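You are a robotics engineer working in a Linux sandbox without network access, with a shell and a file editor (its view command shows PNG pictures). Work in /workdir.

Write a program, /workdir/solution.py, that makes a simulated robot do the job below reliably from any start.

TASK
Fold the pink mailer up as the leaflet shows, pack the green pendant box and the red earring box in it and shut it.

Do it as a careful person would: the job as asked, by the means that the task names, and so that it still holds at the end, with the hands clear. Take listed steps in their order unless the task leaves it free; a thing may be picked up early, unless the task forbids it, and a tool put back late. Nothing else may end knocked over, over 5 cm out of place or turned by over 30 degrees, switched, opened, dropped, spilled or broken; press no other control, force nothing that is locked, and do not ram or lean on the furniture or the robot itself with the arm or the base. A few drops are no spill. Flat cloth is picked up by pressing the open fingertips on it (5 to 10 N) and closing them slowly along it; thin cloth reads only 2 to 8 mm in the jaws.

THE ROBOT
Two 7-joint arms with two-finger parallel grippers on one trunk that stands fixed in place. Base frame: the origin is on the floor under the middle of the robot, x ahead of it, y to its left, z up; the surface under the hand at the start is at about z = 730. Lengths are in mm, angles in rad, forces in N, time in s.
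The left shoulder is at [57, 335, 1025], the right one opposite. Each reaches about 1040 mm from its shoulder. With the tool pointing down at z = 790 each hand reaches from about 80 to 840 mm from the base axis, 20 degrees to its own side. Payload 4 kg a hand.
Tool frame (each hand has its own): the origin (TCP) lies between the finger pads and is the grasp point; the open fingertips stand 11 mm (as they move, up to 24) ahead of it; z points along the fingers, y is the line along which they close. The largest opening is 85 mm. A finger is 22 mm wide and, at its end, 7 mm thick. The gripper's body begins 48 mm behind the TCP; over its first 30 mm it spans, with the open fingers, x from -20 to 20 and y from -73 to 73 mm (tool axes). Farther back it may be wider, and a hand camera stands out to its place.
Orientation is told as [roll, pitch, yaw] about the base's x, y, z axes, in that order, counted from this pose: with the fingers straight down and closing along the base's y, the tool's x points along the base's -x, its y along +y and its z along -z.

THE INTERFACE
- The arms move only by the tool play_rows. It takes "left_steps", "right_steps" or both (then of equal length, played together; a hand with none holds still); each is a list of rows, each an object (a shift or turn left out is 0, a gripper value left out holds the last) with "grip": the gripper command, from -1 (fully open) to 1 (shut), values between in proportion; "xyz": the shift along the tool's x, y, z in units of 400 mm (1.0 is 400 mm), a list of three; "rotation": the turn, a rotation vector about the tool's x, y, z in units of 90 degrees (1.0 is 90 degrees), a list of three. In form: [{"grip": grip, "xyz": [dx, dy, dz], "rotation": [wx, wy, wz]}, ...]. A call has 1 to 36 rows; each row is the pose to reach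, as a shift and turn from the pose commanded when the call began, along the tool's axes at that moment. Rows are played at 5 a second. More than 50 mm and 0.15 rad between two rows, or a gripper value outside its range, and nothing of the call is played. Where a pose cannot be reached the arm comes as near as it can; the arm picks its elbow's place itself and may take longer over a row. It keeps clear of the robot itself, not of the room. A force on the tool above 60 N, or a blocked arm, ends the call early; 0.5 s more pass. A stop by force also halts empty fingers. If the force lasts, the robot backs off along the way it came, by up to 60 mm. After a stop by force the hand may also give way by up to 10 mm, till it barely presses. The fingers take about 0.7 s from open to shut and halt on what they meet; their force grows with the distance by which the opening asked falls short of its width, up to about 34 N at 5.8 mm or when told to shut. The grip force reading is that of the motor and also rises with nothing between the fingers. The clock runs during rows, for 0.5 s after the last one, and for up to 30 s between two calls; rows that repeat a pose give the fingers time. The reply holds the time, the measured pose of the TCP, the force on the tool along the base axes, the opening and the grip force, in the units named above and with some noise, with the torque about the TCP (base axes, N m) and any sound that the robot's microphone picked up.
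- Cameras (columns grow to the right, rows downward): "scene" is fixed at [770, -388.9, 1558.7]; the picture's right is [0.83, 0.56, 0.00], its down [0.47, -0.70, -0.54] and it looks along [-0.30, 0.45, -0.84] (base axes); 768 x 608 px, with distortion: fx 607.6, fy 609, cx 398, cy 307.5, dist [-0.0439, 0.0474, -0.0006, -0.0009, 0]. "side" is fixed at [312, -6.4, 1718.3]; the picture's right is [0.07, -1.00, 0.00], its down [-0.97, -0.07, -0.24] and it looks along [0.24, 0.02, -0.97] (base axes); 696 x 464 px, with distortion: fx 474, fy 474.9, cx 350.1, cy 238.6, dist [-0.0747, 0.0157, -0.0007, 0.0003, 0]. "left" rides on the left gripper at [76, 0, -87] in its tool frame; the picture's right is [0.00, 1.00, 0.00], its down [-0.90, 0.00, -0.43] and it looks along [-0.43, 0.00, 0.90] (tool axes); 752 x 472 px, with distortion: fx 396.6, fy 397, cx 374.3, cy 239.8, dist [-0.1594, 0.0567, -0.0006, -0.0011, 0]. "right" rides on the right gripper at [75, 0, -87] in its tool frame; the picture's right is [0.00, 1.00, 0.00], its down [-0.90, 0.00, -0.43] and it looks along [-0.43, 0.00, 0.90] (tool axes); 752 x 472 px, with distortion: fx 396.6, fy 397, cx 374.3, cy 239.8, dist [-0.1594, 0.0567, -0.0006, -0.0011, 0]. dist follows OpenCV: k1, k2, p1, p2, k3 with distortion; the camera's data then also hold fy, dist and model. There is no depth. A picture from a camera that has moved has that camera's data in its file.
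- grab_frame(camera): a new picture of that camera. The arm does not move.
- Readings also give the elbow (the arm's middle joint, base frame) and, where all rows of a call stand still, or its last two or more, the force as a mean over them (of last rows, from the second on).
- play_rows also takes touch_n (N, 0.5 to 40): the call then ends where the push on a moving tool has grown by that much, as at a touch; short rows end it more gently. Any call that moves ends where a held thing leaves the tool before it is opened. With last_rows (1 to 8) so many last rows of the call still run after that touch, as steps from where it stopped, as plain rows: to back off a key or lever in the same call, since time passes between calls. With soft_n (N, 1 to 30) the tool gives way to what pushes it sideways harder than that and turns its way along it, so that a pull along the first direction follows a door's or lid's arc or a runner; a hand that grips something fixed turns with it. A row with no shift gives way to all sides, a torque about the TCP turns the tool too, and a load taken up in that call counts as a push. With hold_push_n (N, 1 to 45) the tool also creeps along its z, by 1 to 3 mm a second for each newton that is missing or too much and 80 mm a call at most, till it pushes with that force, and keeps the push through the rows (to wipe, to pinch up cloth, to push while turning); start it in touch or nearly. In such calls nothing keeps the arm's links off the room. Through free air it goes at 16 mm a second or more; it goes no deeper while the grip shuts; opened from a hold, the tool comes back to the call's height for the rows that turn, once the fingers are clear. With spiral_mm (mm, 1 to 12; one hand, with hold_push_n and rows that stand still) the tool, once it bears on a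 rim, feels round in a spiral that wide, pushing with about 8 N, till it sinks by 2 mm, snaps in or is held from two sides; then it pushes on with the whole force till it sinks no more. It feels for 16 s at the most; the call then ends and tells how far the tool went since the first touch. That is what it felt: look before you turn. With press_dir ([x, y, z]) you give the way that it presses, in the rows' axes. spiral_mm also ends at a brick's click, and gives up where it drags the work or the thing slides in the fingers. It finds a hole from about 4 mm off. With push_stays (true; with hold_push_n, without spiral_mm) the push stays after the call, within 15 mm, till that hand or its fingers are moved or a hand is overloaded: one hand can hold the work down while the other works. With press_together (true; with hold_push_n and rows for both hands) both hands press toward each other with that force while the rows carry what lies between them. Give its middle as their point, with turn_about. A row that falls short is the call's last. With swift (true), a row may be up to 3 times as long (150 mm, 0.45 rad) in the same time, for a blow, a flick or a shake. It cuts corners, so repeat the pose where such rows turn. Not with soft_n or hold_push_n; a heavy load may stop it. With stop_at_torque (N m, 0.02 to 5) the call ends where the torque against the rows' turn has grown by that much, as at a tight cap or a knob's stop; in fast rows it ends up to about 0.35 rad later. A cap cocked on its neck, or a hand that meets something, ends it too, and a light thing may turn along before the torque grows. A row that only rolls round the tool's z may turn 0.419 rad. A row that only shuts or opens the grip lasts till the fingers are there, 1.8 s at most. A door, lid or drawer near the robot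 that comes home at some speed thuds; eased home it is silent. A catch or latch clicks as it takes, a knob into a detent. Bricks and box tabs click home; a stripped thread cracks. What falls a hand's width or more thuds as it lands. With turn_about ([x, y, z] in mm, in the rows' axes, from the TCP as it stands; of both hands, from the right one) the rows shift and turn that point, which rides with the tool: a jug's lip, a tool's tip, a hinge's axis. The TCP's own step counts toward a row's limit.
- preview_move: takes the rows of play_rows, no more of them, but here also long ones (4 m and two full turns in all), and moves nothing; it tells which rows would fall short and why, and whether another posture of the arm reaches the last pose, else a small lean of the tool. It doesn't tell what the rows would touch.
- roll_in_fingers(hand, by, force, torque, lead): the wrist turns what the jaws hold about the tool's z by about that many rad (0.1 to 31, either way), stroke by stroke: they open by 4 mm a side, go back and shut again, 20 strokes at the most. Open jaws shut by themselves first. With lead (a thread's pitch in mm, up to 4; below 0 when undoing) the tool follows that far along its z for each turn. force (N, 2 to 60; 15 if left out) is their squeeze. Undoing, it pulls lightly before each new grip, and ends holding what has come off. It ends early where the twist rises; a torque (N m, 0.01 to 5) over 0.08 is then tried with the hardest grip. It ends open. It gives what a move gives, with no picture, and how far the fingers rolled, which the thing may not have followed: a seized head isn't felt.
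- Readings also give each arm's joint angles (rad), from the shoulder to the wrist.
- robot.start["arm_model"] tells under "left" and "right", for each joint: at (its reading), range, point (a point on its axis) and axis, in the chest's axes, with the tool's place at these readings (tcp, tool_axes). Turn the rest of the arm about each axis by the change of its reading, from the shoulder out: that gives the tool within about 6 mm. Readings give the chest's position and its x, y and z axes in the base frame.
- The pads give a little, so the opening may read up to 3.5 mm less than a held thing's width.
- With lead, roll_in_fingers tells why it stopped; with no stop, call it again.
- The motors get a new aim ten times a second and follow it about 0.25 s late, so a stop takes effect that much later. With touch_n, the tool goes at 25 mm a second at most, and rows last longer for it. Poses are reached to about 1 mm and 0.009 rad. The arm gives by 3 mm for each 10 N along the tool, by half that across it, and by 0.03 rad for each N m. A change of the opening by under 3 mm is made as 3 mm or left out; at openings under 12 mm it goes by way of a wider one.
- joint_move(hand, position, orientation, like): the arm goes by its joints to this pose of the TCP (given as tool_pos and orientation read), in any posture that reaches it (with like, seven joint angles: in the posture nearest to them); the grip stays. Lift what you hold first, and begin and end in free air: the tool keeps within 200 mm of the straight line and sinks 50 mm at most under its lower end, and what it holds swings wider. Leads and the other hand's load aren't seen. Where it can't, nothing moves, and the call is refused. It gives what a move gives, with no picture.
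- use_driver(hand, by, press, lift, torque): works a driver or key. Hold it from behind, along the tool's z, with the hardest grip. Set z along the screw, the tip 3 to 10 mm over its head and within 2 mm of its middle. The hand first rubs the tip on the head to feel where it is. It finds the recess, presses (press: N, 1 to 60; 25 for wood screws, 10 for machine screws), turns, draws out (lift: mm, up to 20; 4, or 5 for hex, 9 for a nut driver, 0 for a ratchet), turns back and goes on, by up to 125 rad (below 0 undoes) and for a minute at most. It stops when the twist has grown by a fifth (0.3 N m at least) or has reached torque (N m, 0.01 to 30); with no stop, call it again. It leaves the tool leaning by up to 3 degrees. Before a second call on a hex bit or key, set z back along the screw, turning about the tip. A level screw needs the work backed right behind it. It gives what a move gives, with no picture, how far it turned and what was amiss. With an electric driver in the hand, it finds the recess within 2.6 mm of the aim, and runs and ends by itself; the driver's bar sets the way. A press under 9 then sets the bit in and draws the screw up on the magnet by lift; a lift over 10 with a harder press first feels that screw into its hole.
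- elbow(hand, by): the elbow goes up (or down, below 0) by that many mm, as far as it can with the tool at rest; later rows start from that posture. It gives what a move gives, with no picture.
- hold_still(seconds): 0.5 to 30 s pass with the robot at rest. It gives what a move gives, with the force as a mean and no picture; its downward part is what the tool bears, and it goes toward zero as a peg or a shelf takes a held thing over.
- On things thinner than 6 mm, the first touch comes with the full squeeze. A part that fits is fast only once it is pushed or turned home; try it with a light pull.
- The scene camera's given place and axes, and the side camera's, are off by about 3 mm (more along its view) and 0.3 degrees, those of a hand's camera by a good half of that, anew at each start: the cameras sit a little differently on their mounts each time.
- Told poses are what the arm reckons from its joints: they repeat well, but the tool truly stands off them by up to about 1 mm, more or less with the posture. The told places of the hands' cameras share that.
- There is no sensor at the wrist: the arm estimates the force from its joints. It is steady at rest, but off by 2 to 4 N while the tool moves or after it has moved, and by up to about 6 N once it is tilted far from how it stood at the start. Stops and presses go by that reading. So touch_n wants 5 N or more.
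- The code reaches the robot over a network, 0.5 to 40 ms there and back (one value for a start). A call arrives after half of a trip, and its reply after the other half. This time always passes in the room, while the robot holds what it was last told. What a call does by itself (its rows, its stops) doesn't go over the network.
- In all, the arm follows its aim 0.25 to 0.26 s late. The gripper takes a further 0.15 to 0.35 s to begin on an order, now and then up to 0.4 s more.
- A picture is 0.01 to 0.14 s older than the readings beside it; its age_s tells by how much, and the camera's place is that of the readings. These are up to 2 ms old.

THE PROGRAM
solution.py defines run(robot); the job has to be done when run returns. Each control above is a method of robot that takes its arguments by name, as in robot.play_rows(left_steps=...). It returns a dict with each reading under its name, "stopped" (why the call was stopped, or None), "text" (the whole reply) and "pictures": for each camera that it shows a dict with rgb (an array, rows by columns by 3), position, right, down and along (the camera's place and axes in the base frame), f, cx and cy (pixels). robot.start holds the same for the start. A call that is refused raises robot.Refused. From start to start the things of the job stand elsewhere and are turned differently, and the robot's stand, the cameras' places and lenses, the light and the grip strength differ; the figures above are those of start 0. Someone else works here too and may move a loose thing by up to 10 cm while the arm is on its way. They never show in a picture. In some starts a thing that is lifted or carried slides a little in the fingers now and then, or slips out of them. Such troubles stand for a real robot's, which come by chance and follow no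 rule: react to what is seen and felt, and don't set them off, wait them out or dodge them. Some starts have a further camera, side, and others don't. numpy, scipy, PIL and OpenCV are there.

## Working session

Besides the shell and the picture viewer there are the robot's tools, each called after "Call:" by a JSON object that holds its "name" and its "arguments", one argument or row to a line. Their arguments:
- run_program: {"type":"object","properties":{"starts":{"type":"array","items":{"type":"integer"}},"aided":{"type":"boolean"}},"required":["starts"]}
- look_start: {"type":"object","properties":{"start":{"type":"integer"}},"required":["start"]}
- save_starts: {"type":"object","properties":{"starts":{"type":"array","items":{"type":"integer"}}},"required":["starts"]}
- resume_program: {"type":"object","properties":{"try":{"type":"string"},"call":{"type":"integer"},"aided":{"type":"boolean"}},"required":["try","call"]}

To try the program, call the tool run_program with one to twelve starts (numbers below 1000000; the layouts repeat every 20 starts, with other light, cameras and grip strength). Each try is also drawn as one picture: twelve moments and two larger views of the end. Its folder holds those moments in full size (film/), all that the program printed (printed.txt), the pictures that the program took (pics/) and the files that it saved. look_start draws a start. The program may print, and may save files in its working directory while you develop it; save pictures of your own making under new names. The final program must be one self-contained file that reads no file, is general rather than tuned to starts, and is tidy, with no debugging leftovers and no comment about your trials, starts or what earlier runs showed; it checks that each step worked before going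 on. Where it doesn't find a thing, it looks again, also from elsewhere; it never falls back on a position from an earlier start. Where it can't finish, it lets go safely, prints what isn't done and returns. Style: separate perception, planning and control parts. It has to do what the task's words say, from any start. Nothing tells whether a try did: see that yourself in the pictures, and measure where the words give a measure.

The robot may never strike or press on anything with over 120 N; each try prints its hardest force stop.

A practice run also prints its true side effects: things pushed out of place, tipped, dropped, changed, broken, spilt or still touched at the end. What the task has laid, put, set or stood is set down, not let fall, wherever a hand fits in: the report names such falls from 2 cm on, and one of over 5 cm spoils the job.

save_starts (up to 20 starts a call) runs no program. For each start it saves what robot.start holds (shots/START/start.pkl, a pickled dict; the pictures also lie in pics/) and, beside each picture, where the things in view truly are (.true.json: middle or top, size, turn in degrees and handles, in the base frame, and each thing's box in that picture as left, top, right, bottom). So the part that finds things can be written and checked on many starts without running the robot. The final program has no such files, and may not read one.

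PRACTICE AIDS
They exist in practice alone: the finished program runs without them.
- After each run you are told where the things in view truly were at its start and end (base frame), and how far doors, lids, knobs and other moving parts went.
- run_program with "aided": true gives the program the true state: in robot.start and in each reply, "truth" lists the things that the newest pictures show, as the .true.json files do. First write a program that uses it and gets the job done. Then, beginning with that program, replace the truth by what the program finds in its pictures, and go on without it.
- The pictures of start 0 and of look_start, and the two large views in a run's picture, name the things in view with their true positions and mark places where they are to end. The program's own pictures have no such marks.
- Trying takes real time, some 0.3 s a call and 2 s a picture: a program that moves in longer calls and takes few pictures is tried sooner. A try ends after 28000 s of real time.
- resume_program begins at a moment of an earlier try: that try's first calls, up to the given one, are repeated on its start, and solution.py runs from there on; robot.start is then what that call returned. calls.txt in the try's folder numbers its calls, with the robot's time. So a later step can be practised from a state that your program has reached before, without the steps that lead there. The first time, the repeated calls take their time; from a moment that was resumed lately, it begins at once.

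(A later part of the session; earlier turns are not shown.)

Call:
{"name": "run_program", "arguments": {
  "starts": [212,213,214,215,216,217,218,219,220,221,222,223]
}}

```text
start 212: the program ran to its end; ended at 700 s after 350 calls; force stops 0; side effects: none; picture: runs/062_start212/film.png
truly, at the start (base frame, mm): pink mailer middle [411.0, 172.0, 731.0], turned -97.0 degrees; green pendant box middle [640.0, -38.0, 740.0], turned -66.0 degrees; pink mailer inside top [415.0, 172.0, 733.0], turned -97.0 degrees; red earring box middle [519.0, -9.0, 741.0], turned -90.0 degrees; folded teal t-shirt middle [465.0, -152.0, 760.0], turned -89.0 degrees; folded teal t-shirt middle [473.0, -148.0, 740.0], turned -91.0 degrees; pink mailer left back ear middle [508.0, 266.0, 731.0], turned to 0.0 degrees (shut 90.0, open 0.0); pink mailer left outer wall middle [425.0, 288.0, 731.0], turned to -0.0 degrees (shut 90.0, open 0.0); pink mailer left wall top middle [429.0, 323.0, 731.0], turned to 0.0 degrees (shut 90.0, open 0.0); pink mailer back wall middle [498.0, 162.0, 731.0], turned to -0.0 degrees (shut 90.0, open 0.0); pink mailer left inner wall middle [433.0, 358.0, 731.0], turned to 0.0 degrees (shut 90.0, open 0.0); pink mailer left lid wing middle [593.0, 248.0, 731.0], turned to 0.0 degrees (shut 90.0, open 0.0); pink mailer right lid wing middle [571.0, 57.0, 731.0], turned to 0.0 degrees (shut 90.0, open 0.0); pink mailer right back ear middle [484.0, 60.0, 731.0], turned to 0.0 degrees (shut 90.0, open 0.0); pink mailer right inner wall middle [390.0, -13.0, 731.0], turned to 0.0 degrees (shut 90.0, open 0.0); pink mailer left front ear middle [339.0, 285.0, 731.0], turned to -0.0 degrees (shut 90.0, open 0.0)
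truly, at the end (base frame, mm): pink mailer middle [417.0, 223.0, 731.0], turned -88.0 degrees; pink mailer inside top [421.0, 223.0, 733.0], turned -88.0 degrees; red earring box middle [418.0, 188.0, 744.0], turned 2.0 degrees; pink mailer right wall top middle [420.0, 143.0, 796.0], turned to 92.9 degrees (shut 90.0, open 0.0); pink mailer right outer wall middle [420.0, 139.0, 764.0], turned to 89.6 degrees (shut 90.0, open 0.0); pink mailer left wall top middle [415.0, 303.0, 796.0], turned to 92.7 degrees (shut 90.0, open 0.0); pink mailer right front ear middle [389.0, 142.0, 763.0], turned to 89.5 degrees (shut 90.0, open 0.0); pink mailer right lid wing middle [421.0, 152.0, 770.0], turned to 91.7 degrees (shut 90.0, open 0.0); pink mailer right inner wall middle [419.0, 147.0, 764.0], turned to 86.4 degrees (shut 90.0, open 0.0); pink mailer right back ear middle [449.0, 144.0, 762.0], turned to 89.5 degrees (shut 90.0, open 0.0); pink mailer left front ear middle [384.0, 302.0, 763.0], turned to 89.5 degrees (shut 90.0, open 0.0); pink mailer left outer wall middle [415.0, 306.0, 764.0], turned to 89.6 degrees (shut 90.0, open 0.0); pink mailer left inner wall middle [415.0, 299.0, 764.0], turned to 86.6 degrees (shut 90.0, open 0.0); pink mailer left lid wing middle [417.0, 294.0, 770.0], turned to 91.4 degrees (shut 90.0, open 0.0); pink mailer left back ear middle [444.0, 304.0, 762.0], turned to 89.5 degrees (shut 90.0, open 0.0); folded teal t-shirt middle [465.0, -152.0, 760.0], turned -89.0 degrees
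truly, parts that move: pink mailer left back ear turns from 90 (shut) to 0 (open) degrees: 0 at the start, -27.8 to 149.8 on the way, 89.5 at the end; pink mailer left outer wall turns from 90 (shut) to 0 (open) degrees: -0 at the start, -0 to 90.4 on the way, 89.6 at the end; pink mailer left wall top turns from 90 (shut) to 0 (open) degrees: 0 at the start, -5.3 to 95.6 on the way, 92.7 at the end; pink mailer back wall turns from 90 (shut) to 0 (open) degrees: -0 at the start, -0 to 148.4 on the way, 91.2 at the end; pink mailer left inner wall turns from 90 (shut) to 0 (open) degrees: 0 at the start, 0 to 109.4 on the way, 86.6 at the end; pink mailer left lid wing turns from 90 (shut) to 0 (open) degrees: 0 at the start, 0 to 157 on the way, 91.4 at the end; pink mailer right lid wing turns from 90 (shut) to 0 (open) degrees: 0 at the start, -0.5 to 158.2 on the way, 91.7 at the end; pink mailer right back ear turns from 90 (shut) to 0 (open) degrees: 0 at the start, -27.8 to 152.6 on the way, 89.5 at the end
The mailer is folded, packed and shut.

start 213: the program ran to its end; ended at 748 s after 382 calls; force stops 0; side effects: none; picture: runs/062_start213/film.png
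truly, at the start (base frame, mm): pink mailer middle [385.0, 91.0, 731.0], turned -105.0 degrees; green pendant box middle [627.0, -141.0, 740.0], turned -95.0 degrees; pink mailer inside top [389.0, 90.0, 733.0], turned -105.0 degrees; red earring box middle [492.0, -140.0, 741.0], turned -72.0 degrees; pink mailer left wall top middle [423.0, 238.0, 731.0], turned to 0.0 degrees (shut 90.0, open 0.0); pink mailer left inner wall middle [432.0, 272.0, 731.0], turned to 0.0 degrees (shut 90.0, open 0.0); pink mailer left back ear middle [493.0, 170.0, 731.0], turned to 0.0 degrees (shut 90.0, open 0.0); pink mailer left outer wall middle [414.0, 204.0, 731.0], turned to -0.0 degrees (shut 90.0, open 0.0); folded teal t-shirt middle [465.0, -301.0, 760.0], turned -89.0 degrees; pink mailer left lid wing middle [575.0, 141.0, 731.0], turned to 0.0 degrees (shut 90.0, open 0.0); folded teal t-shirt middle [473.0, -298.0, 740.0], turned -91.0 degrees; pink mailer left front ear middle [329.0, 213.0, 731.0], turned to -0.0 degrees (shut 90.0, open 0.0); pink mailer back wall middle [469.0, 70.0, 731.0], turned to -0.0 degrees (shut 90.0, open 0.0); pink mailer lid middle [551.0, 48.0, 731.0], turned to -0.0 degrees (shut 90.0, open 0.0); pink mailer right lid wing middle [526.0, -45.0, 731.0], turned to 0.0 degrees (shut 90.0, open 0.0); pink mailer front wall middle [301.0, 113.0, 731.0], turned to 0.0 degrees (shut 90.0, open 0.0)
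truly, at the end (base frame, mm): pink mailer middle [410.0, 68.0, 731.0], turned -91.0 degrees; green pendant box middle [414.0, 102.0, 743.0], turned -91.0 degrees; pink mailer inside top [414.0, 68.0, 733.0], turned -91.0 degrees; red earring box middle [413.0, 32.0, 744.0], turned -91.0 degrees; pink mailer right wall top middle [409.0, -13.0, 796.0], turned to 93.0 degrees (shut 90.0, open 0.0); pink mailer right outer wall middle [409.0, -16.0, 764.0], turned to 89.6 degrees (shut 90.0, open 0.0); pink mailer left wall top middle [411.0, 148.0, 796.0], turned to 92.6 degrees (shut 90.0, open 0.0); pink mailer right inner wall middle [409.0, -9.0, 764.0], turned to 86.4 degrees (shut 90.0, open 0.0); pink mailer right front ear middle [378.0, -12.0, 763.0], turned to 89.5 degrees (shut 90.0, open 0.0); pink mailer right lid wing middle [410.0, -3.0, 770.0], turned to 93.7 degrees (shut 90.0, open 0.0); pink mailer right back ear middle [438.0, -13.0, 762.0], turned to 89.5 degrees (shut 90.0, open 0.0); pink mailer left front ear middle [381.0, 148.0, 763.0], turned to 89.5 degrees (shut 90.0, open 0.0); pink mailer left outer wall middle [411.0, 151.0, 764.0], turned to 89.6 degrees (shut 90.0, open 0.0); pink mailer left inner wall middle [411.0, 144.0, 764.0], turned to 86.8 degrees (shut 90.0, open 0.0); pink mailer left lid wing middle [412.0, 139.0, 770.0], turned to 91.7 degrees (shut 90.0, open 0.0); pink mailer left back ear middle [441.0, 147.0, 762.0], turned to 89.5 degrees (shut 90.0, open 0.0)
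truly, parts that move: pink mailer left wall top turns from 90 (shut) to 0 (open) degrees: 0 at the start, -5.2 to 96.1 on the way, 92.6 at the end; pink mailer left inner wall turns from 90 (shut) to 0 (open) degrees: 0 at the start, 0 to 110.1 on the way, 86.8 at the end; pink mailer left back ear turns from 90 (shut) to 0 (open) degrees: 0 at the start, -27.8 to 145.3 on the way, 89.5 at the end; pink mailer left outer wall turns from 90 (shut) to 0 (open) degrees: -0 at the start, -0.3 to 90.4 on the way, 89.6 at the end; pink mailer left lid wing turns from 90 (shut) to 0 (open) degrees: 0 at the start, 0 to 157.4 on the way, 91.7 at the end; pink mailer left front ear turns from 90 (shut) to 0 (open) degrees: -0 at the start, -39.5 to 154.8 on the way, 89.5 at the end; pink mailer back wall turns from 90 (shut) to 0 (open) degrees: -0 at the start, -0.1 to 148.3 on the way, 91.2 at the end; pink mailer lid turns from 90 (shut) to 0 (open) degrees: -0 at the start, -4.6 to 91.4 on the way, 91.4 at the end
The mailer is folded, packed and shut.

start 214: the program ran to its end; ended at 709 s after 348 calls; force stops 0; side effects: none; picture: runs/062_start214/film.png
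truly, at the start (base frame, mm): pink mailer middle [411.0, 156.0, 731.0], turned -110.0 degrees; green pendant box middle [628.0, -97.0, 740.0], turned -84.0 degrees; pink mailer inside top [415.0, 154.0, 733.0], turned -110.0 degrees; red earring box middle [542.0, -78.0, 741.0], turned -119.0 degrees; folded teal t-shirt middle [465.0, -252.0, 760.0], turned -89.0 degrees; pink mailer left wall top middle [462.0, 299.0, 731.0], turned to 0.0 degrees (shut 90.0, open 0.0); pink mailer left outer wall middle [450.0, 265.0, 731.0], turned to -0.0 degrees (shut 90.0, open 0.0); pink mailer left inner wall middle [474.0, 332.0, 731.0], turned to 0.0 degrees (shut 90.0, open 0.0); pink mailer left back ear middle [526.0, 225.0, 731.0], turned to 0.0 degrees (shut 90.0, open 0.0); folded teal t-shirt middle [473.0, -248.0, 740.0], turned -91.0 degrees; pink mailer left front ear middle [366.0, 282.0, 731.0], turned to -0.0 degrees (shut 90.0, open 0.0); pink mailer left lid wing middle [605.0, 189.0, 731.0], turned to 0.0 degrees (shut 90.0, open 0.0); pink mailer back wall middle [493.0, 127.0, 731.0], turned to -0.0 degrees (shut 90.0, open 0.0); pink mailer right inner wall middle [349.0, -21.0, 731.0], turned to 0.0 degrees (shut 90.0, open 0.0); pink mailer right wall top middle [361.0, 13.0, 731.0], turned to 0.0 degrees (shut 90.0, open 0.0); pink mailer front wall middle [330.0, 185.0, 731.0], turned to 0.0 degrees (shut 90.0, open 0.0)
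truly, at the end (base frame, mm): pink mailer middle [414.0, 130.0, 731.0], turned -92.0 degrees; green pendant box middle [418.0, 167.0, 743.0], turned -92.0 degrees; pink mailer inside top [418.0, 130.0, 733.0], turned -92.0 degrees; red earring box middle [415.0, 94.0, 744.0], turned -91.0 degrees; pink mailer right wall top middle [412.0, 50.0, 796.0], turned to 93.1 degrees (shut 90.0, open 0.0); pink mailer right outer wall middle [412.0, 47.0, 764.0], turned to 89.6 degrees (shut 90.0, open 0.0); pink mailer left wall top middle [417.0, 210.0, 796.0], turned to 92.8 degrees (shut 90.0, open 0.0); pink mailer right lid wing middle [413.0, 59.0, 770.0], turned to 91.9 degrees (shut 90.0, open 0.0); pink mailer right inner wall middle [412.0, 54.0, 764.0], turned to 86.3 degrees (shut 90.0, open 0.0); pink mailer right front ear middle [381.0, 51.0, 763.0], turned to 89.5 degrees (shut 90.0, open 0.0); pink mailer right back ear middle [441.0, 49.0, 762.0], turned to 89.5 degrees (shut 90.0, open 0.0); pink mailer left front ear middle [386.0, 211.0, 763.0], turned to 89.5 degrees (shut 90.0, open 0.0); pink mailer left outer wall middle [417.0, 214.0, 764.0], turned to 89.6 degrees (shut 90.0, open 0.0); pink mailer left inner wall middle [417.0, 206.0, 764.0], turned to 86.6 degrees (shut 90.0, open 0.0); pink mailer left lid wing middle [418.0, 200.0, 770.0], turned to 94.5 degrees (shut 90.0, open 0.0); pink mailer left back ear middle [446.0, 209.0, 762.0], turned to 89.5 degrees (shut 90.0, open 0.0)
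truly, parts that move: pink mailer left wall top turns from 90 (shut) to 0 (open) degrees: 0 at the start, -0.5 to 96.6 on the way, 92.8 at the end; pink mailer left outer wall turns from 90 (shut) to 0 (open) degrees: -0 at the start, -0 to 90.4 on the way, 89.6 at the end; pink mailer left inner wall turns from 90 (shut) to 0 (open) degrees: 0 at the start, 0 to 109.3 on the way, 86.6 at the end; pink mailer left back ear turns from 90 (shut) to 0 (open) degrees: 0 at the start, -26.3 to 147.1 on the way, 89.5 at the end; pink mailer left front ear turns from 90 (shut) to 0 (open) degrees: -0 at the start, -41.1 to 155.1 on the way, 89.5 at the end; pink mailer left lid wing turns from 90 (shut) to 0 (open) degrees: 0 at the start, 0 to 162.3 on the way, 94.5 at the end; pink mailer back wall turns from 90 (shut) to 0 (open) degrees: -0 at the start, -0 to 147.5 on the way, 91.2 at the end; pink mailer right inner wall turns from 90 (shut) to 0 (open) degrees: 0 at the start, -1 to 109.3 on the way, 86.3 at the end
The mailer is folded, packed and shut.

start 215: the program ran to its end; ended at 768 s after 375 calls; force stops 0; side effects: none; picture: runs/062_start215/film.png
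truly, at the start (base frame, mm): pink mailer middle [429.0, 189.0, 731.0], turned -119.0 degrees; green pendant box middle [641.0, -98.0, 740.0], turned -109.0 degrees; pink mailer inside top [432.0, 187.0, 733.0], turned -119.0 degrees; red earring box middle [490.0, -103.0, 741.0], turned -91.0 degrees; pink mailer left outer wall middle [485.0, 290.0, 731.0], turned to -0.0 degrees (shut 90.0, open 0.0); pink mailer left wall top middle [503.0, 321.0, 731.0], turned to 0.0 degrees (shut 90.0, open 0.0); pink mailer left back ear middle [554.0, 237.0, 731.0], turned to 0.0 degrees (shut 90.0, open 0.0); pink mailer left front ear middle [405.0, 321.0, 731.0], turned to -0.0 degrees (shut 90.0, open 0.0); pink mailer left inner wall middle [520.0, 352.0, 731.0], turned to 0.0 degrees (shut 90.0, open 0.0); pink mailer back wall middle [504.0, 146.0, 731.0], turned to -0.0 degrees (shut 90.0, open 0.0); pink mailer front wall middle [354.0, 231.0, 731.0], turned to 0.0 degrees (shut 90.0, open 0.0); pink mailer left lid wing middle [625.0, 188.0, 731.0], turned to 0.0 degrees (shut 90.0, open 0.0); pink mailer lid middle [578.0, 105.0, 731.0], turned to -0.0 degrees (shut 90.0, open 0.0); pink mailer right back ear middle [452.0, 56.0, 731.0], turned to 0.0 degrees (shut 90.0, open 0.0); pink mailer right outer wall middle [372.0, 88.0, 731.0], turned to -0.0 degrees (shut 90.0, open 0.0); pink mailer right front ear middle [304.0, 140.0, 731.0], turned to -0.0 degrees (shut 90.0, open 0.0)
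truly, at the end (base frame, mm): pink mailer middle [404.0, 127.0, 731.0], turned -92.0 degrees; green pendant box middle [406.0, 164.0, 743.0], turned -92.0 degrees; pink mailer inside top [408.0, 127.0, 733.0], turned -92.0 degrees; red earring box middle [404.0, 93.0, 744.0], turned -3.0 degrees; pink mailer right wall top middle [401.0, 47.0, 796.0], turned to 93.2 degrees (shut 90.0, open 0.0); pink mailer right outer wall middle [401.0, 44.0, 764.0], turned to 89.6 degrees (shut 90.0, open 0.0); pink mailer left wall top middle [407.0, 207.0, 796.0], turned to 92.6 degrees (shut 90.0, open 0.0); pink mailer right lid wing middle [403.0, 56.0, 770.0], turned to 92.3 degrees (shut 90.0, open 0.0); pink mailer right inner wall middle [402.0, 51.0, 764.0], turned to 86.2 degrees (shut 90.0, open 0.0); pink mailer right back ear middle [431.0, 46.0, 762.0], turned to 89.5 degrees (shut 90.0, open 0.0); pink mailer right front ear middle [371.0, 48.0, 763.0], turned to 89.5 degrees (shut 90.0, open 0.0); pink mailer left front ear middle [377.0, 209.0, 763.0], turned to 89.5 degrees (shut 90.0, open 0.0); pink mailer left outer wall middle [408.0, 211.0, 764.0], turned to 89.6 degrees (shut 90.0, open 0.0); pink mailer left inner wall middle [407.0, 204.0, 764.0], turned to 86.7 degrees (shut 90.0, open 0.0); pink mailer left lid wing middle [408.0, 199.0, 770.0], turned to 91.2 degrees (shut 90.0, open 0.0); pink mailer left back ear middle [437.0, 206.0, 762.0], turned to 89.5 degrees (shut 90.0, open 0.0)
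truly, parts that move: pink mailer left outer wall turns from 90 (shut) to 0 (open) degrees: -0 at the start, -0 to 90.4 on the way, 89.6 at the end; pink mailer left wall top turns from 90 (shut) to 0 (open) degrees: 0 at the start, -4.9 to 96 on the way, 92.6 at the end; pink mailer left back ear turns from 90 (shut) to 0 (open) degrees: 0 at the start, -26.6 to 146.4 on the way, 89.5 at the end; pink mailer left front ear turns from 90 (shut) to 0 (open) degrees: -0 at the start, -42.5 to 156.7 on the way, 89.5 at the end; pink mailer left inner wall turns from 90 (shut) to 0 (open) degrees: 0 at the start, 0 to 108.9 on the way, 86.7 at the end; pink mailer back wall turns from 90 (shut) to 0 (open) degrees: -0 at the start, -0 to 147.6 on the way, 91.2 at the end; pink mailer front wall turns from 90 (shut) to 0 (open) degrees: 0 at the start, 0 to 152.4 on the way, 89.2 at the end; pink mailer left lid wing turns from 90 (shut) to 0 (open) degrees: 0 at the start, 0 to 156.5 on the way, 91.2 at the end
The mailer is folded, packed and shut.

start 216: the program ran to its end; ended at 619 s after 335 calls; force stops 0; side effects: none; picture: runs/062_start216/film.png
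truly, at the start (base frame, mm): pink mailer middle [543.0, 122.0, 731.0], turned -102.0 degrees; green pendant box middle [734.0, -193.0, 740.0], turned -95.0 degrees; pink mailer inside top [547.0, 121.0, 733.0], turned -102.0 degrees; red earring box middle [609.0, -150.0, 741.0], turned -97.0 degrees; pink mailer left wall top middle [574.0, 271.0, 731.0], turned to 0.0 degrees (shut 90.0, open 0.0); pink mailer left outer wall middle [567.0, 236.0, 731.0], turned to -0.0 degrees (shut 90.0, open 0.0); pink mailer left inner wall middle [581.0, 305.0, 731.0], turned to 0.0 degrees (shut 90.0, open 0.0); pink mailer left back ear middle [648.0, 207.0, 731.0], turned to 0.0 degrees (shut 90.0, open 0.0); pink mailer left front ear middle [481.0, 241.0, 731.0], turned to -0.0 degrees (shut 90.0, open 0.0); pink mailer front wall middle [459.0, 140.0, 731.0], turned to 0.0 degrees (shut 90.0, open 0.0); pink mailer back wall middle [628.0, 105.0, 731.0], turned to -0.0 degrees (shut 90.0, open 0.0); pink mailer left lid wing middle [731.0, 181.0, 731.0], turned to 0.0 degrees (shut 90.0, open 0.0); purple t-shirt middle [496.0, 485.0, 754.0], its own corners (two of the hem, then the upper outer ends) [[452.0, 507.0, 735.0], [484.0, 503.0, 736.0], [434.0, 516.0, 737.0], [527.0, 431.0, 735.0]], the middle of its top edge [504.0, 554.0, 736.0], 28% lying open; pink mailer lid middle [711.0, 88.0, 731.0], turned to -0.0 degrees (shut 90.0, open 0.0); shirt tray middle [590.0, 494.0, 750.0], turned -90.0 degrees; blue t-shirt middle [688.0, 502.0, 757.0], its own corners (two of the hem, then the upper outer ends) [[736.0, 557.0, 769.0], [738.0, 406.0, 736.0], [592.0, 487.0, 735.0], [719.0, 576.0, 761.0]], the middle of its top edge [733.0, 568.0, 736.0], 25% lying open
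truly, at the end (base frame, mm): pink mailer middle [434.0, 67.0, 731.0], turned -90.0 degrees; green pendant box middle [435.0, 100.0, 743.0], turned -90.0 degrees; pink mailer inside top [438.0, 67.0, 733.0], turned -90.0 degrees; red earring box middle [680.0, -95.0, 741.0], turned -97.0 degrees; pink mailer tuck flap middle [491.0, 67.0, 930.0], turned to 0.2 degrees (shut 90.0, open 0.0); pink mailer left lid wing middle [490.0, 163.0, 849.0], turned to 0.6 degrees (shut 90.0, open 0.0); pink mailer lid middle [490.0, 67.0, 849.0], turned to -0.4 degrees (shut 90.0, open 0.0); pink mailer right lid wing middle [490.0, -29.0, 849.0], turned to 0.3 degrees (shut 90.0, open 0.0); pink mailer left wall top middle [434.0, 147.0, 796.0], turned to 92.7 degrees (shut 90.0, open 0.0); pink mailer right wall top middle [434.0, -13.0, 796.0], turned to 93.1 degrees (shut 90.0, open 0.0); pink mailer left inner wall middle [434.0, 143.0, 764.0], turned to 86.7 degrees (shut 90.0, open 0.0); pink mailer left outer wall middle [434.0, 150.0, 764.0], turned to 89.6 degrees (shut 90.0, open 0.0); pink mailer front wall middle [380.0, 67.0, 764.0], turned to 90.0 degrees (shut 90.0, open 0.0); pink mailer right outer wall middle [434.0, -17.0, 764.0], turned to 89.6 degrees (shut 90.0, open 0.0); pink mailer back wall middle [489.0, 67.0, 764.0], turned to 89.3 degrees (shut 90.0, open 0.0); pink mailer right inner wall middle [434.0, -10.0, 764.0], turned to 86.2 degrees (shut 90.0, open 0.0)
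truly, parts that move: pink mailer left wall top turns from 90 (shut) to 0 (open) degrees: 0 at the start, -5 to 95.8 on the way, 92.7 at the end; pink mailer left outer wall turns from 90 (shut) to 0 (open) degrees: -0 at the start, -0.3 to 90.4 on the way, 89.6 at the end; pink mailer left inner wall turns from 90 (shut) to 0 (open) degrees: 0 at the start, 0 to 108.7 on the way, 86.7 at the end; pink mailer left back ear turns from 90 (shut) to 0 (open) degrees: 0 at the start, -27.8 to 144.7 on the way, 89.5 at the end; pink mailer left front ear turns from 90 (shut) to 0 (open) degrees: -0 at the start, -38 to 158 on the way, 89.5 at the end; pink mailer front wall turns from 90 (shut) to 0 (open) degrees: 0 at the start, 0 to 151.2 on the way, 90 at the end; pink mailer back wall turns from 90 (shut) to 0 (open) degrees: -0 at the start, -0 to 148.3 on the way, 89.3 at the end; pink mailer left lid wing turns from 90 (shut) to 0 (open) degrees: 0 at the start, 0 to 0.8 on the way, 0.6 at the end
While raising the right side: a pose is out of reach.
Stopped: the green pendant box is not to be seen. Not done: packing the green pendant box, packing the red earring box, folding the flap and the left wing, folding the right wing, shutting the lid.

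start 217: the program ran to its end; ended at 731 s after 367 calls; force stops 0; side effects: none; picture: runs/062_start217/film.png
truly, at the start (base frame, mm): pink mailer middle [368.0, 122.0, 731.0], turned -120.0 degrees; green pendant box middle [641.0, -136.0, 740.0], turned -96.0 degrees; pink mailer inside top [371.0, 120.0, 733.0], turned -120.0 degrees; red earring box middle [502.0, -151.0, 741.0], turned -109.0 degrees; folded teal t-shirt middle [465.0, -301.0, 760.0], turned -89.0 degrees; folded teal t-shirt middle [473.0, -298.0, 740.0], turned -91.0 degrees; pink mailer left wall top middle [443.0, 254.0, 731.0], turned to 0.0 degrees (shut 90.0, open 0.0); pink mailer left back ear middle [493.0, 170.0, 731.0], turned to 0.0 degrees (shut 90.0, open 0.0); pink mailer left inner wall middle [460.0, 285.0, 731.0], turned to 0.0 degrees (shut 90.0, open 0.0); pink mailer left outer wall middle [425.0, 223.0, 731.0], turned to -0.0 degrees (shut 90.0, open 0.0); pink mailer right lid wing middle [469.0, -46.0, 731.0], turned to 0.0 degrees (shut 90.0, open 0.0); pink mailer left lid wing middle [564.0, 121.0, 731.0], turned to 0.0 degrees (shut 90.0, open 0.0); pink mailer left front ear middle [345.0, 254.0, 731.0], turned to -0.0 degrees (shut 90.0, open 0.0); pink mailer back wall middle [443.0, 79.0, 731.0], turned to -0.0 degrees (shut 90.0, open 0.0); pink mailer right back ear middle [390.0, -10.0, 731.0], turned to 0.0 degrees (shut 90.0, open 0.0); pink mailer tuck flap middle [587.0, -3.0, 731.0], turned to -0.0 degrees (shut 90.0, open 0.0)
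truly, at the end (base frame, mm): pink mailer middle [411.0, 61.0, 731.0], turned -91.0 degrees; green pendant box middle [412.0, 96.0, 743.0], turned -90.0 degrees; pink mailer inside top [415.0, 61.0, 733.0], turned -91.0 degrees; red earring box middle [413.0, 24.0, 744.0], turned -2.0 degrees; pink mailer right wall top middle [410.0, -19.0, 796.0], turned to 92.8 degrees (shut 90.0, open 0.0); pink mailer right outer wall middle [410.0, -22.0, 764.0], turned to 89.6 degrees (shut 90.0, open 0.0); pink mailer left wall top middle [412.0, 142.0, 796.0], turned to 92.6 degrees (shut 90.0, open 0.0); pink mailer right front ear middle [379.0, -18.0, 763.0], turned to 89.5 degrees (shut 90.0, open 0.0); pink mailer right inner wall middle [410.0, -15.0, 764.0], turned to 86.5 degrees (shut 90.0, open 0.0); pink mailer right lid wing middle [411.0, -10.0, 770.0], turned to 92.4 degrees (shut 90.0, open 0.0); pink mailer right back ear middle [439.0, -19.0, 762.0], turned to 89.5 degrees (shut 90.0, open 0.0); pink mailer left front ear middle [382.0, 142.0, 763.0], turned to 89.5 degrees (shut 90.0, open 0.0); pink mailer left outer wall middle [412.0, 145.0, 764.0], turned to 89.6 degrees (shut 90.0, open 0.0); pink mailer left inner wall middle [412.0, 138.0, 764.0], turned to 86.8 degrees (shut 90.0, open 0.0); pink mailer left lid wing middle [413.0, 133.0, 770.0], turned to 91.9 degrees (shut 90.0, open 0.0); pink mailer left back ear middle [442.0, 141.0, 762.0], turned to 89.5 degrees (shut 90.0, open 0.0)
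truly, parts that move: pink mailer left wall top turns from 90 (shut) to 0 (open) degrees: 0 at the start, -5.6 to 96.8 on the way, 92.6 at the end; pink mailer left back ear turns from 90 (shut) to 0 (open) degrees: 0 at the start, -27.8 to 154.9 on the way, 89.5 at the end; pink mailer left inner wall turns from 90 (shut) to 0 (open) degrees: 0 at the start, 0 to 109.7 on the way, 86.8 at the end; pink mailer left outer wall turns from 90 (shut) to 0 (open) degrees: -0 at the start, -0.1 to 90.4 on the way, 89.6 at the end; pink mailer right lid wing turns from 90 (shut) to 0 (open) degrees: 0 at the start, -0.3 to 158.6 on the way, 92.4 at the end; pink mailer left lid wing turns from 90 (shut) to 0 (open) degrees: 0 at the start, 0 to 157.7 on the way, 91.9 at the end; pink mailer left front ear turns from 90 (shut) to 0 (open) degrees: -0 at the start, -37.8 to 155.1 on the way, 89.5 at the end; pink mailer back wall turns from 90 (shut) to 0 (open) degrees: -0 at the start, -0 to 148 on the way, 91.2 at the end
The mailer is folded, packed and shut.

start 218: the program ran to its end; ended at 689 s after 344 calls; force stops 0; side effects: none; picture: runs/062_start218/film.png
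truly, at the start (base frame, mm): pink mailer middle [426.0, 125.0, 731.0], turned -84.0 degrees; green pendant box middle [702.0, -120.0, 740.0], turned -113.0 degrees; pink mailer inside top [430.0, 125.0, 733.0], turned -84.0 degrees; red earring box middle [562.0, -76.0, 741.0], turned -82.0 degrees; pink mailer left back ear middle [499.0, 237.0, 731.0], turned to 0.0 degrees (shut 90.0, open 0.0); pink mailer left lid wing middle [586.0, 238.0, 731.0], turned to 0.0 degrees (shut 90.0, open 0.0); folded teal t-shirt middle [515.0, -251.0, 760.0], turned -89.0 degrees; pink mailer left inner wall middle [406.0, 311.0, 731.0], turned to 0.0 degrees (shut 90.0, open 0.0); pink mailer left wall top middle [410.0, 276.0, 731.0], turned to 0.0 degrees (shut 90.0, open 0.0); folded teal t-shirt middle [523.0, -248.0, 740.0], turned -91.0 degrees; pink mailer left outer wall middle [414.0, 240.0, 731.0], turned to -0.0 degrees (shut 90.0, open 0.0); pink mailer lid middle [596.0, 143.0, 731.0], turned to -0.0 degrees (shut 90.0, open 0.0); pink mailer back wall middle [512.0, 134.0, 731.0], turned to -0.0 degrees (shut 90.0, open 0.0); pink mailer right inner wall middle [445.0, -61.0, 731.0], turned to 0.0 degrees (shut 90.0, open 0.0); purple t-shirt middle [446.0, 535.0, 754.0], its own corners (two of the hem, then the upper outer ends) [[402.0, 557.0, 735.0], [434.0, 553.0, 736.0], [384.0, 566.0, 737.0], [477.0, 482.0, 735.0]], the middle of its top edge [453.0, 604.0, 736.0], 28% lying open; pink mailer right wall top middle [442.0, -26.0, 731.0], turned to 0.0 degrees (shut 90.0, open 0.0)
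truly, at the end (base frame, mm): pink mailer middle [402.0, 110.0, 731.0], turned -91.0 degrees; green pendant box middle [404.0, 145.0, 743.0], turned -90.0 degrees; pink mailer inside top [406.0, 110.0, 733.0], turned -91.0 degrees; red earring box middle [404.0, 75.0, 744.0], turned -1.0 degrees; pink mailer right wall top middle [401.0, 30.0, 796.0], turned to 92.9 degrees (shut 90.0, open 0.0); pink mailer right outer wall middle [401.0, 27.0, 764.0], turned to 89.6 degrees (shut 90.0, open 0.0); pink mailer left wall top middle [402.0, 191.0, 796.0], turned to 92.6 degrees (shut 90.0, open 0.0); pink mailer right inner wall middle [401.0, 34.0, 764.0], turned to 86.5 degrees (shut 90.0, open 0.0); pink mailer right front ear middle [370.0, 31.0, 763.0], turned to 89.5 degrees (shut 90.0, open 0.0); pink mailer right lid wing middle [402.0, 40.0, 770.0], turned to 93.1 degrees (shut 90.0, open 0.0); pink mailer right back ear middle [430.0, 30.0, 762.0], turned to 89.5 degrees (shut 90.0, open 0.0); pink mailer left front ear middle [372.0, 191.0, 763.0], turned to 89.5 degrees (shut 90.0, open 0.0); pink mailer left outer wall middle [402.0, 194.0, 764.0], turned to 89.6 degrees (shut 90.0, open 0.0); pink mailer left inner wall middle [402.0, 187.0, 764.0], turned to 86.7 degrees (shut 90.0, open 0.0); pink mailer left lid wing middle [404.0, 180.0, 770.0], turned to 94.9 degrees (shut 90.0, open 0.0); pink mailer left back ear middle [432.0, 190.0, 762.0], turned to 89.5 degrees (shut 90.0, open 0.0)
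truly, parts that move: pink mailer left back ear turns from 90 (shut) to 0 (open) degrees: 0 at the start, -26.1 to 146.1 on the way, 89.5 at the end; pink mailer left lid wing turns from 90 (shut) to 0 (open) degrees: 0 at the start, 0 to 162.7 on the way, 94.9 at the end; pink mailer left inner wall turns from 90 (shut) to 0 (open) degrees: 0 at the start, 0 to 109.3 on the way, 86.7 at the end; pink mailer left wall top turns from 90 (shut) to 0 (open) degrees: 0 at the start, -5.2 to 95.2 on the way, 92.6 at the end; pink mailer left outer wall turns from 90 (shut) to 0 (open) degrees: -0 at the start, -0.2 to 90.4 on the way, 89.6 at the end; pink mailer lid turns from 90 (shut) to 0 (open) degrees: -0 at the start, -4.4 to 91.4 on the way, 91.4 at the end; pink mailer back wall turns from 90 (shut) to 0 (open) degrees: -0 at the start, -0 to 147.5 on the way, 91.1 at the end; pink mailer right inner wall turns from 90 (shut) to 0 (open) degrees: 0 at the start, 0 to 109.8 on the way, 86.5 at the end
The mailer is folded, packed and shut.

start 219: the program ran to its end; ended at 702 s after 354 calls; force stops 0; side effects: none; picture: runs/062_start219/film.png
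truly, at the start (base frame, mm): pink mailer middle [361.0, 263.0, 731.0], turned -111.0 degrees; green pendant box middle [603.0, 28.0, 740.0], turned -83.0 degrees; pink mailer inside top [365.0, 262.0, 733.0], turned -111.0 degrees; red earring box middle [494.0, 23.0, 741.0], turned -90.0 degrees; pink flannel middle [609.0, -423.0, 749.0], its own corners [[602.0, -442.0, 731.0], [640.0, -513.0, 731.0], [664.0, -470.0, 749.0], [532.0, -363.0, 731.0]], 23% lying open; yellow duster middle [370.0, -438.0, 742.0], its own corners [[471.0, -392.0, 739.0], [443.0, -459.0, 737.0], [286.0, -507.0, 731.0], [272.0, -371.0, 731.0]], 40% lying open; pink mailer left inner wall middle [427.0, 438.0, 731.0], turned to 0.0 degrees (shut 90.0, open 0.0); pink mailer left wall top middle [415.0, 405.0, 731.0], turned to 0.0 degrees (shut 90.0, open 0.0); pink mailer left outer wall middle [402.0, 372.0, 731.0], turned to -0.0 degrees (shut 90.0, open 0.0); pink mailer left front ear middle [318.0, 391.0, 731.0], turned to -0.0 degrees (shut 90.0, open 0.0); pink mailer left back ear middle [478.0, 330.0, 731.0], turned to 0.0 degrees (shut 90.0, open 0.0); purple t-shirt middle [396.0, 635.0, 754.0], its own corners (two of the hem, then the upper outer ends) [[352.0, 657.0, 735.0], [384.0, 653.0, 736.0], [334.0, 666.0, 737.0], [427.0, 581.0, 735.0]], the middle of its top edge [404.0, 704.0, 736.0], 28% lying open; shirt tray middle [490.0, 644.0, 750.0], turned -90.0 degrees; pink mailer left lid wing middle [556.0, 293.0, 731.0], turned to 0.0 degrees (shut 90.0, open 0.0); blue t-shirt middle [588.0, 652.0, 757.0], its own corners (two of the hem, then the upper outer ends) [[636.0, 707.0, 769.0], [638.0, 556.0, 736.0], [492.0, 637.0, 735.0], [619.0, 726.0, 761.0]], the middle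 of its top edge [633.0, 718.0, 736.0], 25% lying open; pink mailer front wall middle [281.0, 294.0, 731.0], turned to 0.0 degrees (shut 90.0, open 0.0)
truly, at the end (base frame, mm): pink mailer middle [414.0, 229.0, 731.0], turned -90.0 degrees; green pendant box middle [416.0, 263.0, 743.0], turned -91.0 degrees; pink mailer inside top [418.0, 229.0, 733.0], turned -90.0 degrees; red earring box middle [417.0, 193.0, 744.0], turned -90.0 degrees; pink mailer right wall top middle [414.0, 149.0, 796.0], turned to 92.9 degrees (shut 90.0, open 0.0); pink mailer left wall top middle [414.0, 309.0, 796.0], turned to 92.7 degrees (shut 90.0, open 0.0); pink mailer right outer wall middle [414.0, 145.0, 764.0], turned to 89.6 degrees (shut 90.0, open 0.0); pink mailer right lid wing middle [415.0, 157.0, 770.0], turned to 91.1 degrees (shut 90.0, open 0.0); pink mailer right inner wall middle [414.0, 152.0, 764.0], turned to 86.5 degrees (shut 90.0, open 0.0); pink mailer right front ear middle [383.0, 149.0, 763.0], turned to 89.5 degrees (shut 90.0, open 0.0); pink mailer right back ear middle [443.0, 149.0, 762.0], turned to 89.5 degrees (shut 90.0, open 0.0); pink mailer left front ear middle [383.0, 309.0, 763.0], turned to 89.5 degrees (shut 90.0, open 0.0); pink mailer left outer wall middle [414.0, 312.0, 764.0], turned to 89.6 degrees (shut 90.0, open 0.0); pink mailer left inner wall middle [414.0, 305.0, 764.0], turned to 86.7 degrees (shut 90.0, open 0.0); pink mailer left lid wing middle [415.0, 300.0, 770.0], turned to 92.0 degrees (shut 90.0, open 0.0); pink mailer left back ear middle [443.0, 309.0, 762.0], turned to 89.5 degrees (shut 90.0, open 0.0)
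truly, parts that move: pink mailer left inner wall turns from 90 (shut) to 0 (open) degrees: 0 at the start, 0 to 109 on the way, 86.7 at the end; pink mailer left wall top turns from 90 (shut) to 0 (open) degrees: 0 at the start, -3.2 to 97.4 on the way, 92.7 at the end; pink mailer left outer wall turns from 90 (shut) to 0 (open) degrees: -0 at the start, -0 to 90.4 on the way, 89.6 at the end; pink mailer left front ear turns from 90 (shut) to 0 (open) degrees: -0 at the start, -39.6 to 155.9 on the way, 89.5 at the end; pink mailer left back ear turns from 90 (shut) to 0 (open) degrees: 0 at the start, -27.8 to 147.1 on the way, 89.5 at the end; pink mailer left lid wing turns from 90 (shut) to 0 (open) degrees: 0 at the start, 0 to 157.9 on the way, 92 at the end; pink mailer front wall turns from 90 (shut) to 0 (open) degrees: 0 at the start, 0 to 151.6 on the way, 89.2 at the end; pink mailer right back ear turns from 90 (shut) to 0 (open) degrees: 0 at the start, -27.8 to 152.4 on the way, 89.5 at the end
The mailer is folded, packed and shut.

start 220: the program ran to its end; ended at 712 s after 347 calls; force stops 0; side effects: none; picture: runs/062_start220/film.png
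truly, at the start (base frame, mm): pink mailer middle [476.0, 122.0, 731.0], turned -134.0 degrees; green pendant box middle [685.0, -175.0, 740.0], turned -107.0 degrees; pink mailer inside top [479.0, 119.0, 733.0], turned -134.0 degrees; red earring box middle [548.0, -150.0, 741.0], turned -92.0 degrees; folded teal t-shirt middle [515.0, -302.0, 760.0], turned -89.0 degrees; folded teal t-shirt middle [523.0, -298.0, 740.0], turned -91.0 degrees; pink mailer left outer wall middle [556.0, 206.0, 731.0], turned to -0.0 degrees (shut 90.0, open 0.0); pink mailer right lid wing middle [535.0, -66.0, 731.0], turned to 0.0 degrees (shut 90.0, open 0.0); pink mailer left front ear middle [486.0, 256.0, 731.0], turned to -0.0 degrees (shut 90.0, open 0.0); pink mailer left wall top middle [581.0, 232.0, 731.0], turned to 0.0 degrees (shut 90.0, open 0.0); pink mailer front wall middle [414.0, 181.0, 731.0], turned to 0.0 degrees (shut 90.0, open 0.0); pink mailer left back ear middle [610.0, 138.0, 731.0], turned to 0.0 degrees (shut 90.0, open 0.0); pink mailer left inner wall middle [605.0, 258.0, 731.0], turned to 0.0 degrees (shut 90.0, open 0.0); pink mailer back wall middle [539.0, 62.0, 731.0], turned to -0.0 degrees (shut 90.0, open 0.0); pink mailer right back ear middle [467.0, -12.0, 731.0], turned to 0.0 degrees (shut 90.0, open 0.0); pink mailer tuck flap middle [660.0, -52.0, 731.0], turned to -0.0 degrees (shut 90.0, open 0.0)
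truly, at the end (base frame, mm): pink mailer middle [404.0, 68.0, 731.0], turned -91.0 degrees; green pendant box middle [408.0, 104.0, 743.0], turned -91.0 degrees; pink mailer inside top [408.0, 68.0, 733.0], turned -91.0 degrees; red earring box middle [409.0, 32.0, 744.0], turned 0.0 degrees; pink mailer right wall top middle [403.0, -12.0, 796.0], turned to 93.0 degrees (shut 90.0, open 0.0); pink mailer left wall top middle [405.0, 148.0, 796.0], turned to 92.6 degrees (shut 90.0, open 0.0); pink mailer right outer wall middle [403.0, -15.0, 764.0], turned to 89.6 degrees (shut 90.0, open 0.0); pink mailer right inner wall middle [403.0, -8.0, 764.0], turned to 86.4 degrees (shut 90.0, open 0.0); pink mailer right lid wing middle [404.0, -2.0, 770.0], turned to 94.0 degrees (shut 90.0, open 0.0); pink mailer right front ear middle [372.0, -12.0, 763.0], turned to 89.5 degrees (shut 90.0, open 0.0); pink mailer right back ear middle [432.0, -12.0, 762.0], turned to 89.5 degrees (shut 90.0, open 0.0); pink mailer left front ear middle [374.0, 149.0, 763.0], turned to 89.5 degrees (shut 90.0, open 0.0); pink mailer left outer wall middle [405.0, 152.0, 764.0], turned to 89.6 degrees (shut 90.0, open 0.0); pink mailer left inner wall middle [405.0, 144.0, 764.0], turned to 86.7 degrees (shut 90.0, open 0.0); pink mailer left lid wing middle [406.0, 139.0, 770.0], turned to 91.6 degrees (shut 90.0, open 0.0); pink mailer left back ear middle [434.0, 148.0, 762.0], turned to 89.5 degrees (shut 90.0, open 0.0)
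truly, parts that move: pink mailer left outer wall turns from 90 (shut) to 0 (open) degrees: -0 at the start, -0.3 to 90.4 on the way, 89.6 at the end; pink mailer right lid wing turns from 90 (shut) to 0 (open) degrees: 0 at the start, -0.2 to 160.9 on the way, 94 at the end; pink mailer left front ear turns from 90 (shut) to 0 (open) degrees: -0 at the start, -37.8 to 156.5 on the way, 89.5 at the end; pink mailer left wall top turns from 90 (shut) to 0 (open) degrees: 0 at the start, -3.6 to 96.5 on the way, 92.6 at the end; pink mailer front wall turns from 90 (shut) to 0 (open) degrees: 0 at the start, 0 to 151.2 on the way, 89.2 at the end; pink mailer left back ear turns from 90 (shut) to 0 (open) degrees: 0 at the start, -27 to 146.7 on the way, 89.5 at the end; pink mailer left inner wall turns from 90 (shut) to 0 (open) degrees: 0 at the start, 0 to 109.3 on the way, 86.7 at the end; pink mailer back wall turns from 90 (shut) to 0 (open) degrees: -0 at the start, -0 to 147.7 on the way, 91.2 at the end
The mailer is folded, packed and shut.

start 221: the program ran to its end; ended at 724 s after 362 calls; force stops 0; side effects: none; picture: runs/062_start221/film.png
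truly, at the start (base frame, mm): pink mailer middle [406.0, 69.0, 731.0], turned -117.0 degrees; green pendant box middle [649.0, -180.0, 740.0], turned -78.0 degrees; pink mailer inside top [410.0, 68.0, 733.0], turned -117.0 degrees; red earring box middle [519.0, -159.0, 741.0], turned -90.0 degrees; folded teal t-shirt middle [465.0, -301.0, 760.0], turned -89.0 degrees; folded teal t-shirt middle [473.0, -298.0, 740.0], turned -91.0 degrees; pink mailer left outer wall middle [460.0, 172.0, 731.0], turned to -0.0 degrees (shut 90.0, open 0.0); pink mailer left back ear middle [530.0, 123.0, 731.0], turned to 0.0 degrees (shut 90.0, open 0.0); pink mailer left wall top middle [476.0, 204.0, 731.0], turned to 0.0 degrees (shut 90.0, open 0.0); pink mailer back wall middle [483.0, 30.0, 731.0], turned to -0.0 degrees (shut 90.0, open 0.0); pink mailer left front ear middle [378.0, 201.0, 731.0], turned to -0.0 degrees (shut 90.0, open 0.0); pink mailer front wall middle [330.0, 109.0, 731.0], turned to 0.0 degrees (shut 90.0, open 0.0); pink mailer left inner wall middle [492.0, 236.0, 731.0], turned to 0.0 degrees (shut 90.0, open 0.0); pink mailer left lid wing middle [603.0, 76.0, 731.0], turned to 0.0 degrees (shut 90.0, open 0.0); pink mailer lid middle [559.0, -9.0, 731.0], turned to -0.0 degrees (shut 90.0, open 0.0); pink mailer right lid wing middle [515.0, -95.0, 731.0], turned to 0.0 degrees (shut 90.0, open 0.0)
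truly, at the end (base frame, mm): pink mailer middle [393.0, 74.0, 731.0], turned -91.0 degrees; green pendant box middle [397.0, 112.0, 743.0], turned -91.0 degrees; pink mailer inside top [397.0, 74.0, 733.0], turned -91.0 degrees; red earring box middle [397.0, 40.0, 744.0], turned -1.0 degrees; pink mailer right wall top middle [392.0, -6.0, 796.0], turned to 93.1 degrees (shut 90.0, open 0.0); pink mailer left wall top middle [394.0, 155.0, 796.0], turned to 92.7 degrees (shut 90.0, open 0.0); pink mailer right outer wall middle [392.0, -9.0, 764.0], turned to 89.6 degrees (shut 90.0, open 0.0); pink mailer right lid wing middle [393.0, 3.0, 770.0], turned to 91.2 degrees (shut 90.0, open 0.0); pink mailer right inner wall middle [392.0, -2.0, 764.0], turned to 86.3 degrees (shut 90.0, open 0.0); pink mailer right back ear middle [421.0, -6.0, 762.0], turned to 89.5 degrees (shut 90.0, open 0.0); pink mailer right front ear middle [361.0, -5.0, 763.0], turned to 89.5 degrees (shut 90.0, open 0.0); pink mailer left front ear middle [363.0, 155.0, 763.0], turned to 89.5 degrees (shut 90.0, open 0.0); pink mailer left outer wall middle [394.0, 158.0, 764.0], turned to 89.6 degrees (shut 90.0, open 0.0); pink mailer left inner wall middle [394.0, 151.0, 764.0], turned to 86.7 degrees (shut 90.0, open 0.0); pink mailer left lid wing middle [395.0, 145.0, 770.0], turned to 94.2 degrees (shut 90.0, open 0.0); pink mailer left back ear middle [423.0, 154.0, 762.0], turned to 89.5 degrees (shut 90.0, open 0.0)
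truly, parts that move: pink mailer left outer wall turns from 90 (shut) to 0 (open) degrees: -0 at the start, -0.1 to 90.4 on the way, 89.6 at the end; pink mailer left back ear turns from 90 (shut) to 0 (open) degrees: 0 at the start, -27.8 to 145.7 on the way, 89.5 at the end; pink mailer left wall top turns from 90 (shut) to 0 (open) degrees: 0 at the start, -4.8 to 96.3 on the way, 92.7 at the end; pink mailer back wall turns from 90 (shut) to 0 (open) degrees: -0 at the start, -0 to 148.3 on the way, 91.2 at the end; pink mailer left front ear turns from 90 (shut) to 0 (open) degrees: -0 at the start, -37.1 to 159.7 on the way, 89.5 at the end; pink mailer front wall turns from 90 (shut) to 0 (open) degrees: 0 at the start, 0 to 151 on the way, 89.2 at the end; pink mailer left inner wall turns from 90 (shut) to 0 (open) degrees: 0 at the start, 0 to 109.5 on the way, 86.7 at the end; pink mailer left lid wing turns from 90 (shut) to 0 (open) degrees: 0 at the start, 0 to 161.5 on the way, 94.2 at the end
The mailer is folded, packed and shut.

start 222: the program ran to its end; ended at 748 s after 385 calls; force stops 0; side effects: none; picture: runs/062_start222/film.png
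truly, at the start (base frame, mm): pink mailer middle [532.0, 44.0, 731.0], turned -85.0 degrees; green pendant box middle [741.0, -229.0, 740.0], turned -79.0 degrees; pink mailer inside top [536.0, 45.0, 733.0], turned -85.0 degrees; red earring box middle [641.0, -183.0, 741.0], turned -93.0 degrees; pink mailer left outer wall middle [521.0, 160.0, 731.0], turned to -0.0 degrees (shut 90.0, open 0.0); pink mailer left wall top middle [518.0, 196.0, 731.0], turned to 0.0 degrees (shut 90.0, open 0.0); pink mailer left back ear middle [607.0, 155.0, 731.0], turned to 0.0 degrees (shut 90.0, open 0.0); pink mailer left front ear middle [438.0, 140.0, 731.0], turned to -0.0 degrees (shut 90.0, open 0.0); pink mailer left inner wall middle [515.0, 231.0, 731.0], turned to 0.0 degrees (shut 90.0, open 0.0); pink mailer back wall middle [618.0, 52.0, 731.0], turned to -0.0 degrees (shut 90.0, open 0.0); pink mailer front wall middle [446.0, 37.0, 731.0], turned to 0.0 degrees (shut 90.0, open 0.0); folded teal t-shirt middle [565.0, -351.0, 760.0], turned -89.0 degrees; pink mailer left lid wing middle [694.0, 155.0, 731.0], turned to 0.0 degrees (shut 90.0, open 0.0); pink mailer lid middle [702.0, 60.0, 731.0], turned to -0.0 degrees (shut 90.0, open 0.0); folded teal t-shirt middle [573.0, -348.0, 740.0], turned -91.0 degrees; pink mailer right outer wall middle [542.0, -71.0, 731.0], turned to -0.0 degrees (shut 90.0, open 0.0)
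truly, at the end (base frame, mm): pink mailer middle [423.0, 30.0, 731.0], turned -91.0 degrees; green pendant box middle [426.0, 67.0, 743.0], turned -91.0 degrees; pink mailer inside top [427.0, 30.0, 733.0], turned -91.0 degrees; red earring box middle [422.0, -4.0, 744.0], turned -92.0 degrees; pink mailer right wall top middle [421.0, -50.0, 796.0], turned to 93.0 degrees (shut 90.0, open 0.0); pink mailer right outer wall middle [421.0, -53.0, 764.0], turned to 89.6 degrees (shut 90.0, open 0.0); pink mailer left wall top middle [424.0, 111.0, 796.0], turned to 92.4 degrees (shut 90.0, open 0.0); pink mailer right inner wall middle [422.0, -46.0, 764.0], turned to 86.3 degrees (shut 90.0, open 0.0); pink mailer right lid wing middle [423.0, -40.0, 770.0], turned to 92.9 degrees (shut 90.0, open 0.0); pink mailer right front ear middle [391.0, -49.0, 763.0], turned to 89.5 degrees (shut 90.0, open 0.0); pink mailer right back ear middle [451.0, -50.0, 762.0], turned to 89.5 degrees (shut 90.0, open 0.0); pink mailer left front ear middle [394.0, 111.0, 763.0], turned to 89.5 degrees (shut 90.0, open 0.0); pink mailer left outer wall middle [425.0, 114.0, 764.0], turned to 89.6 degrees (shut 90.0, open 0.0); pink mailer left inner wall middle [424.0, 107.0, 764.0], turned to 87.0 degrees (shut 90.0, open 0.0); pink mailer left lid wing middle [426.0, 101.0, 770.0], turned to 92.3 degrees (shut 90.0, open 0.0); pink mailer left back ear middle [454.0, 110.0, 762.0], turned to 89.5 degrees (shut 90.0, open 0.0)
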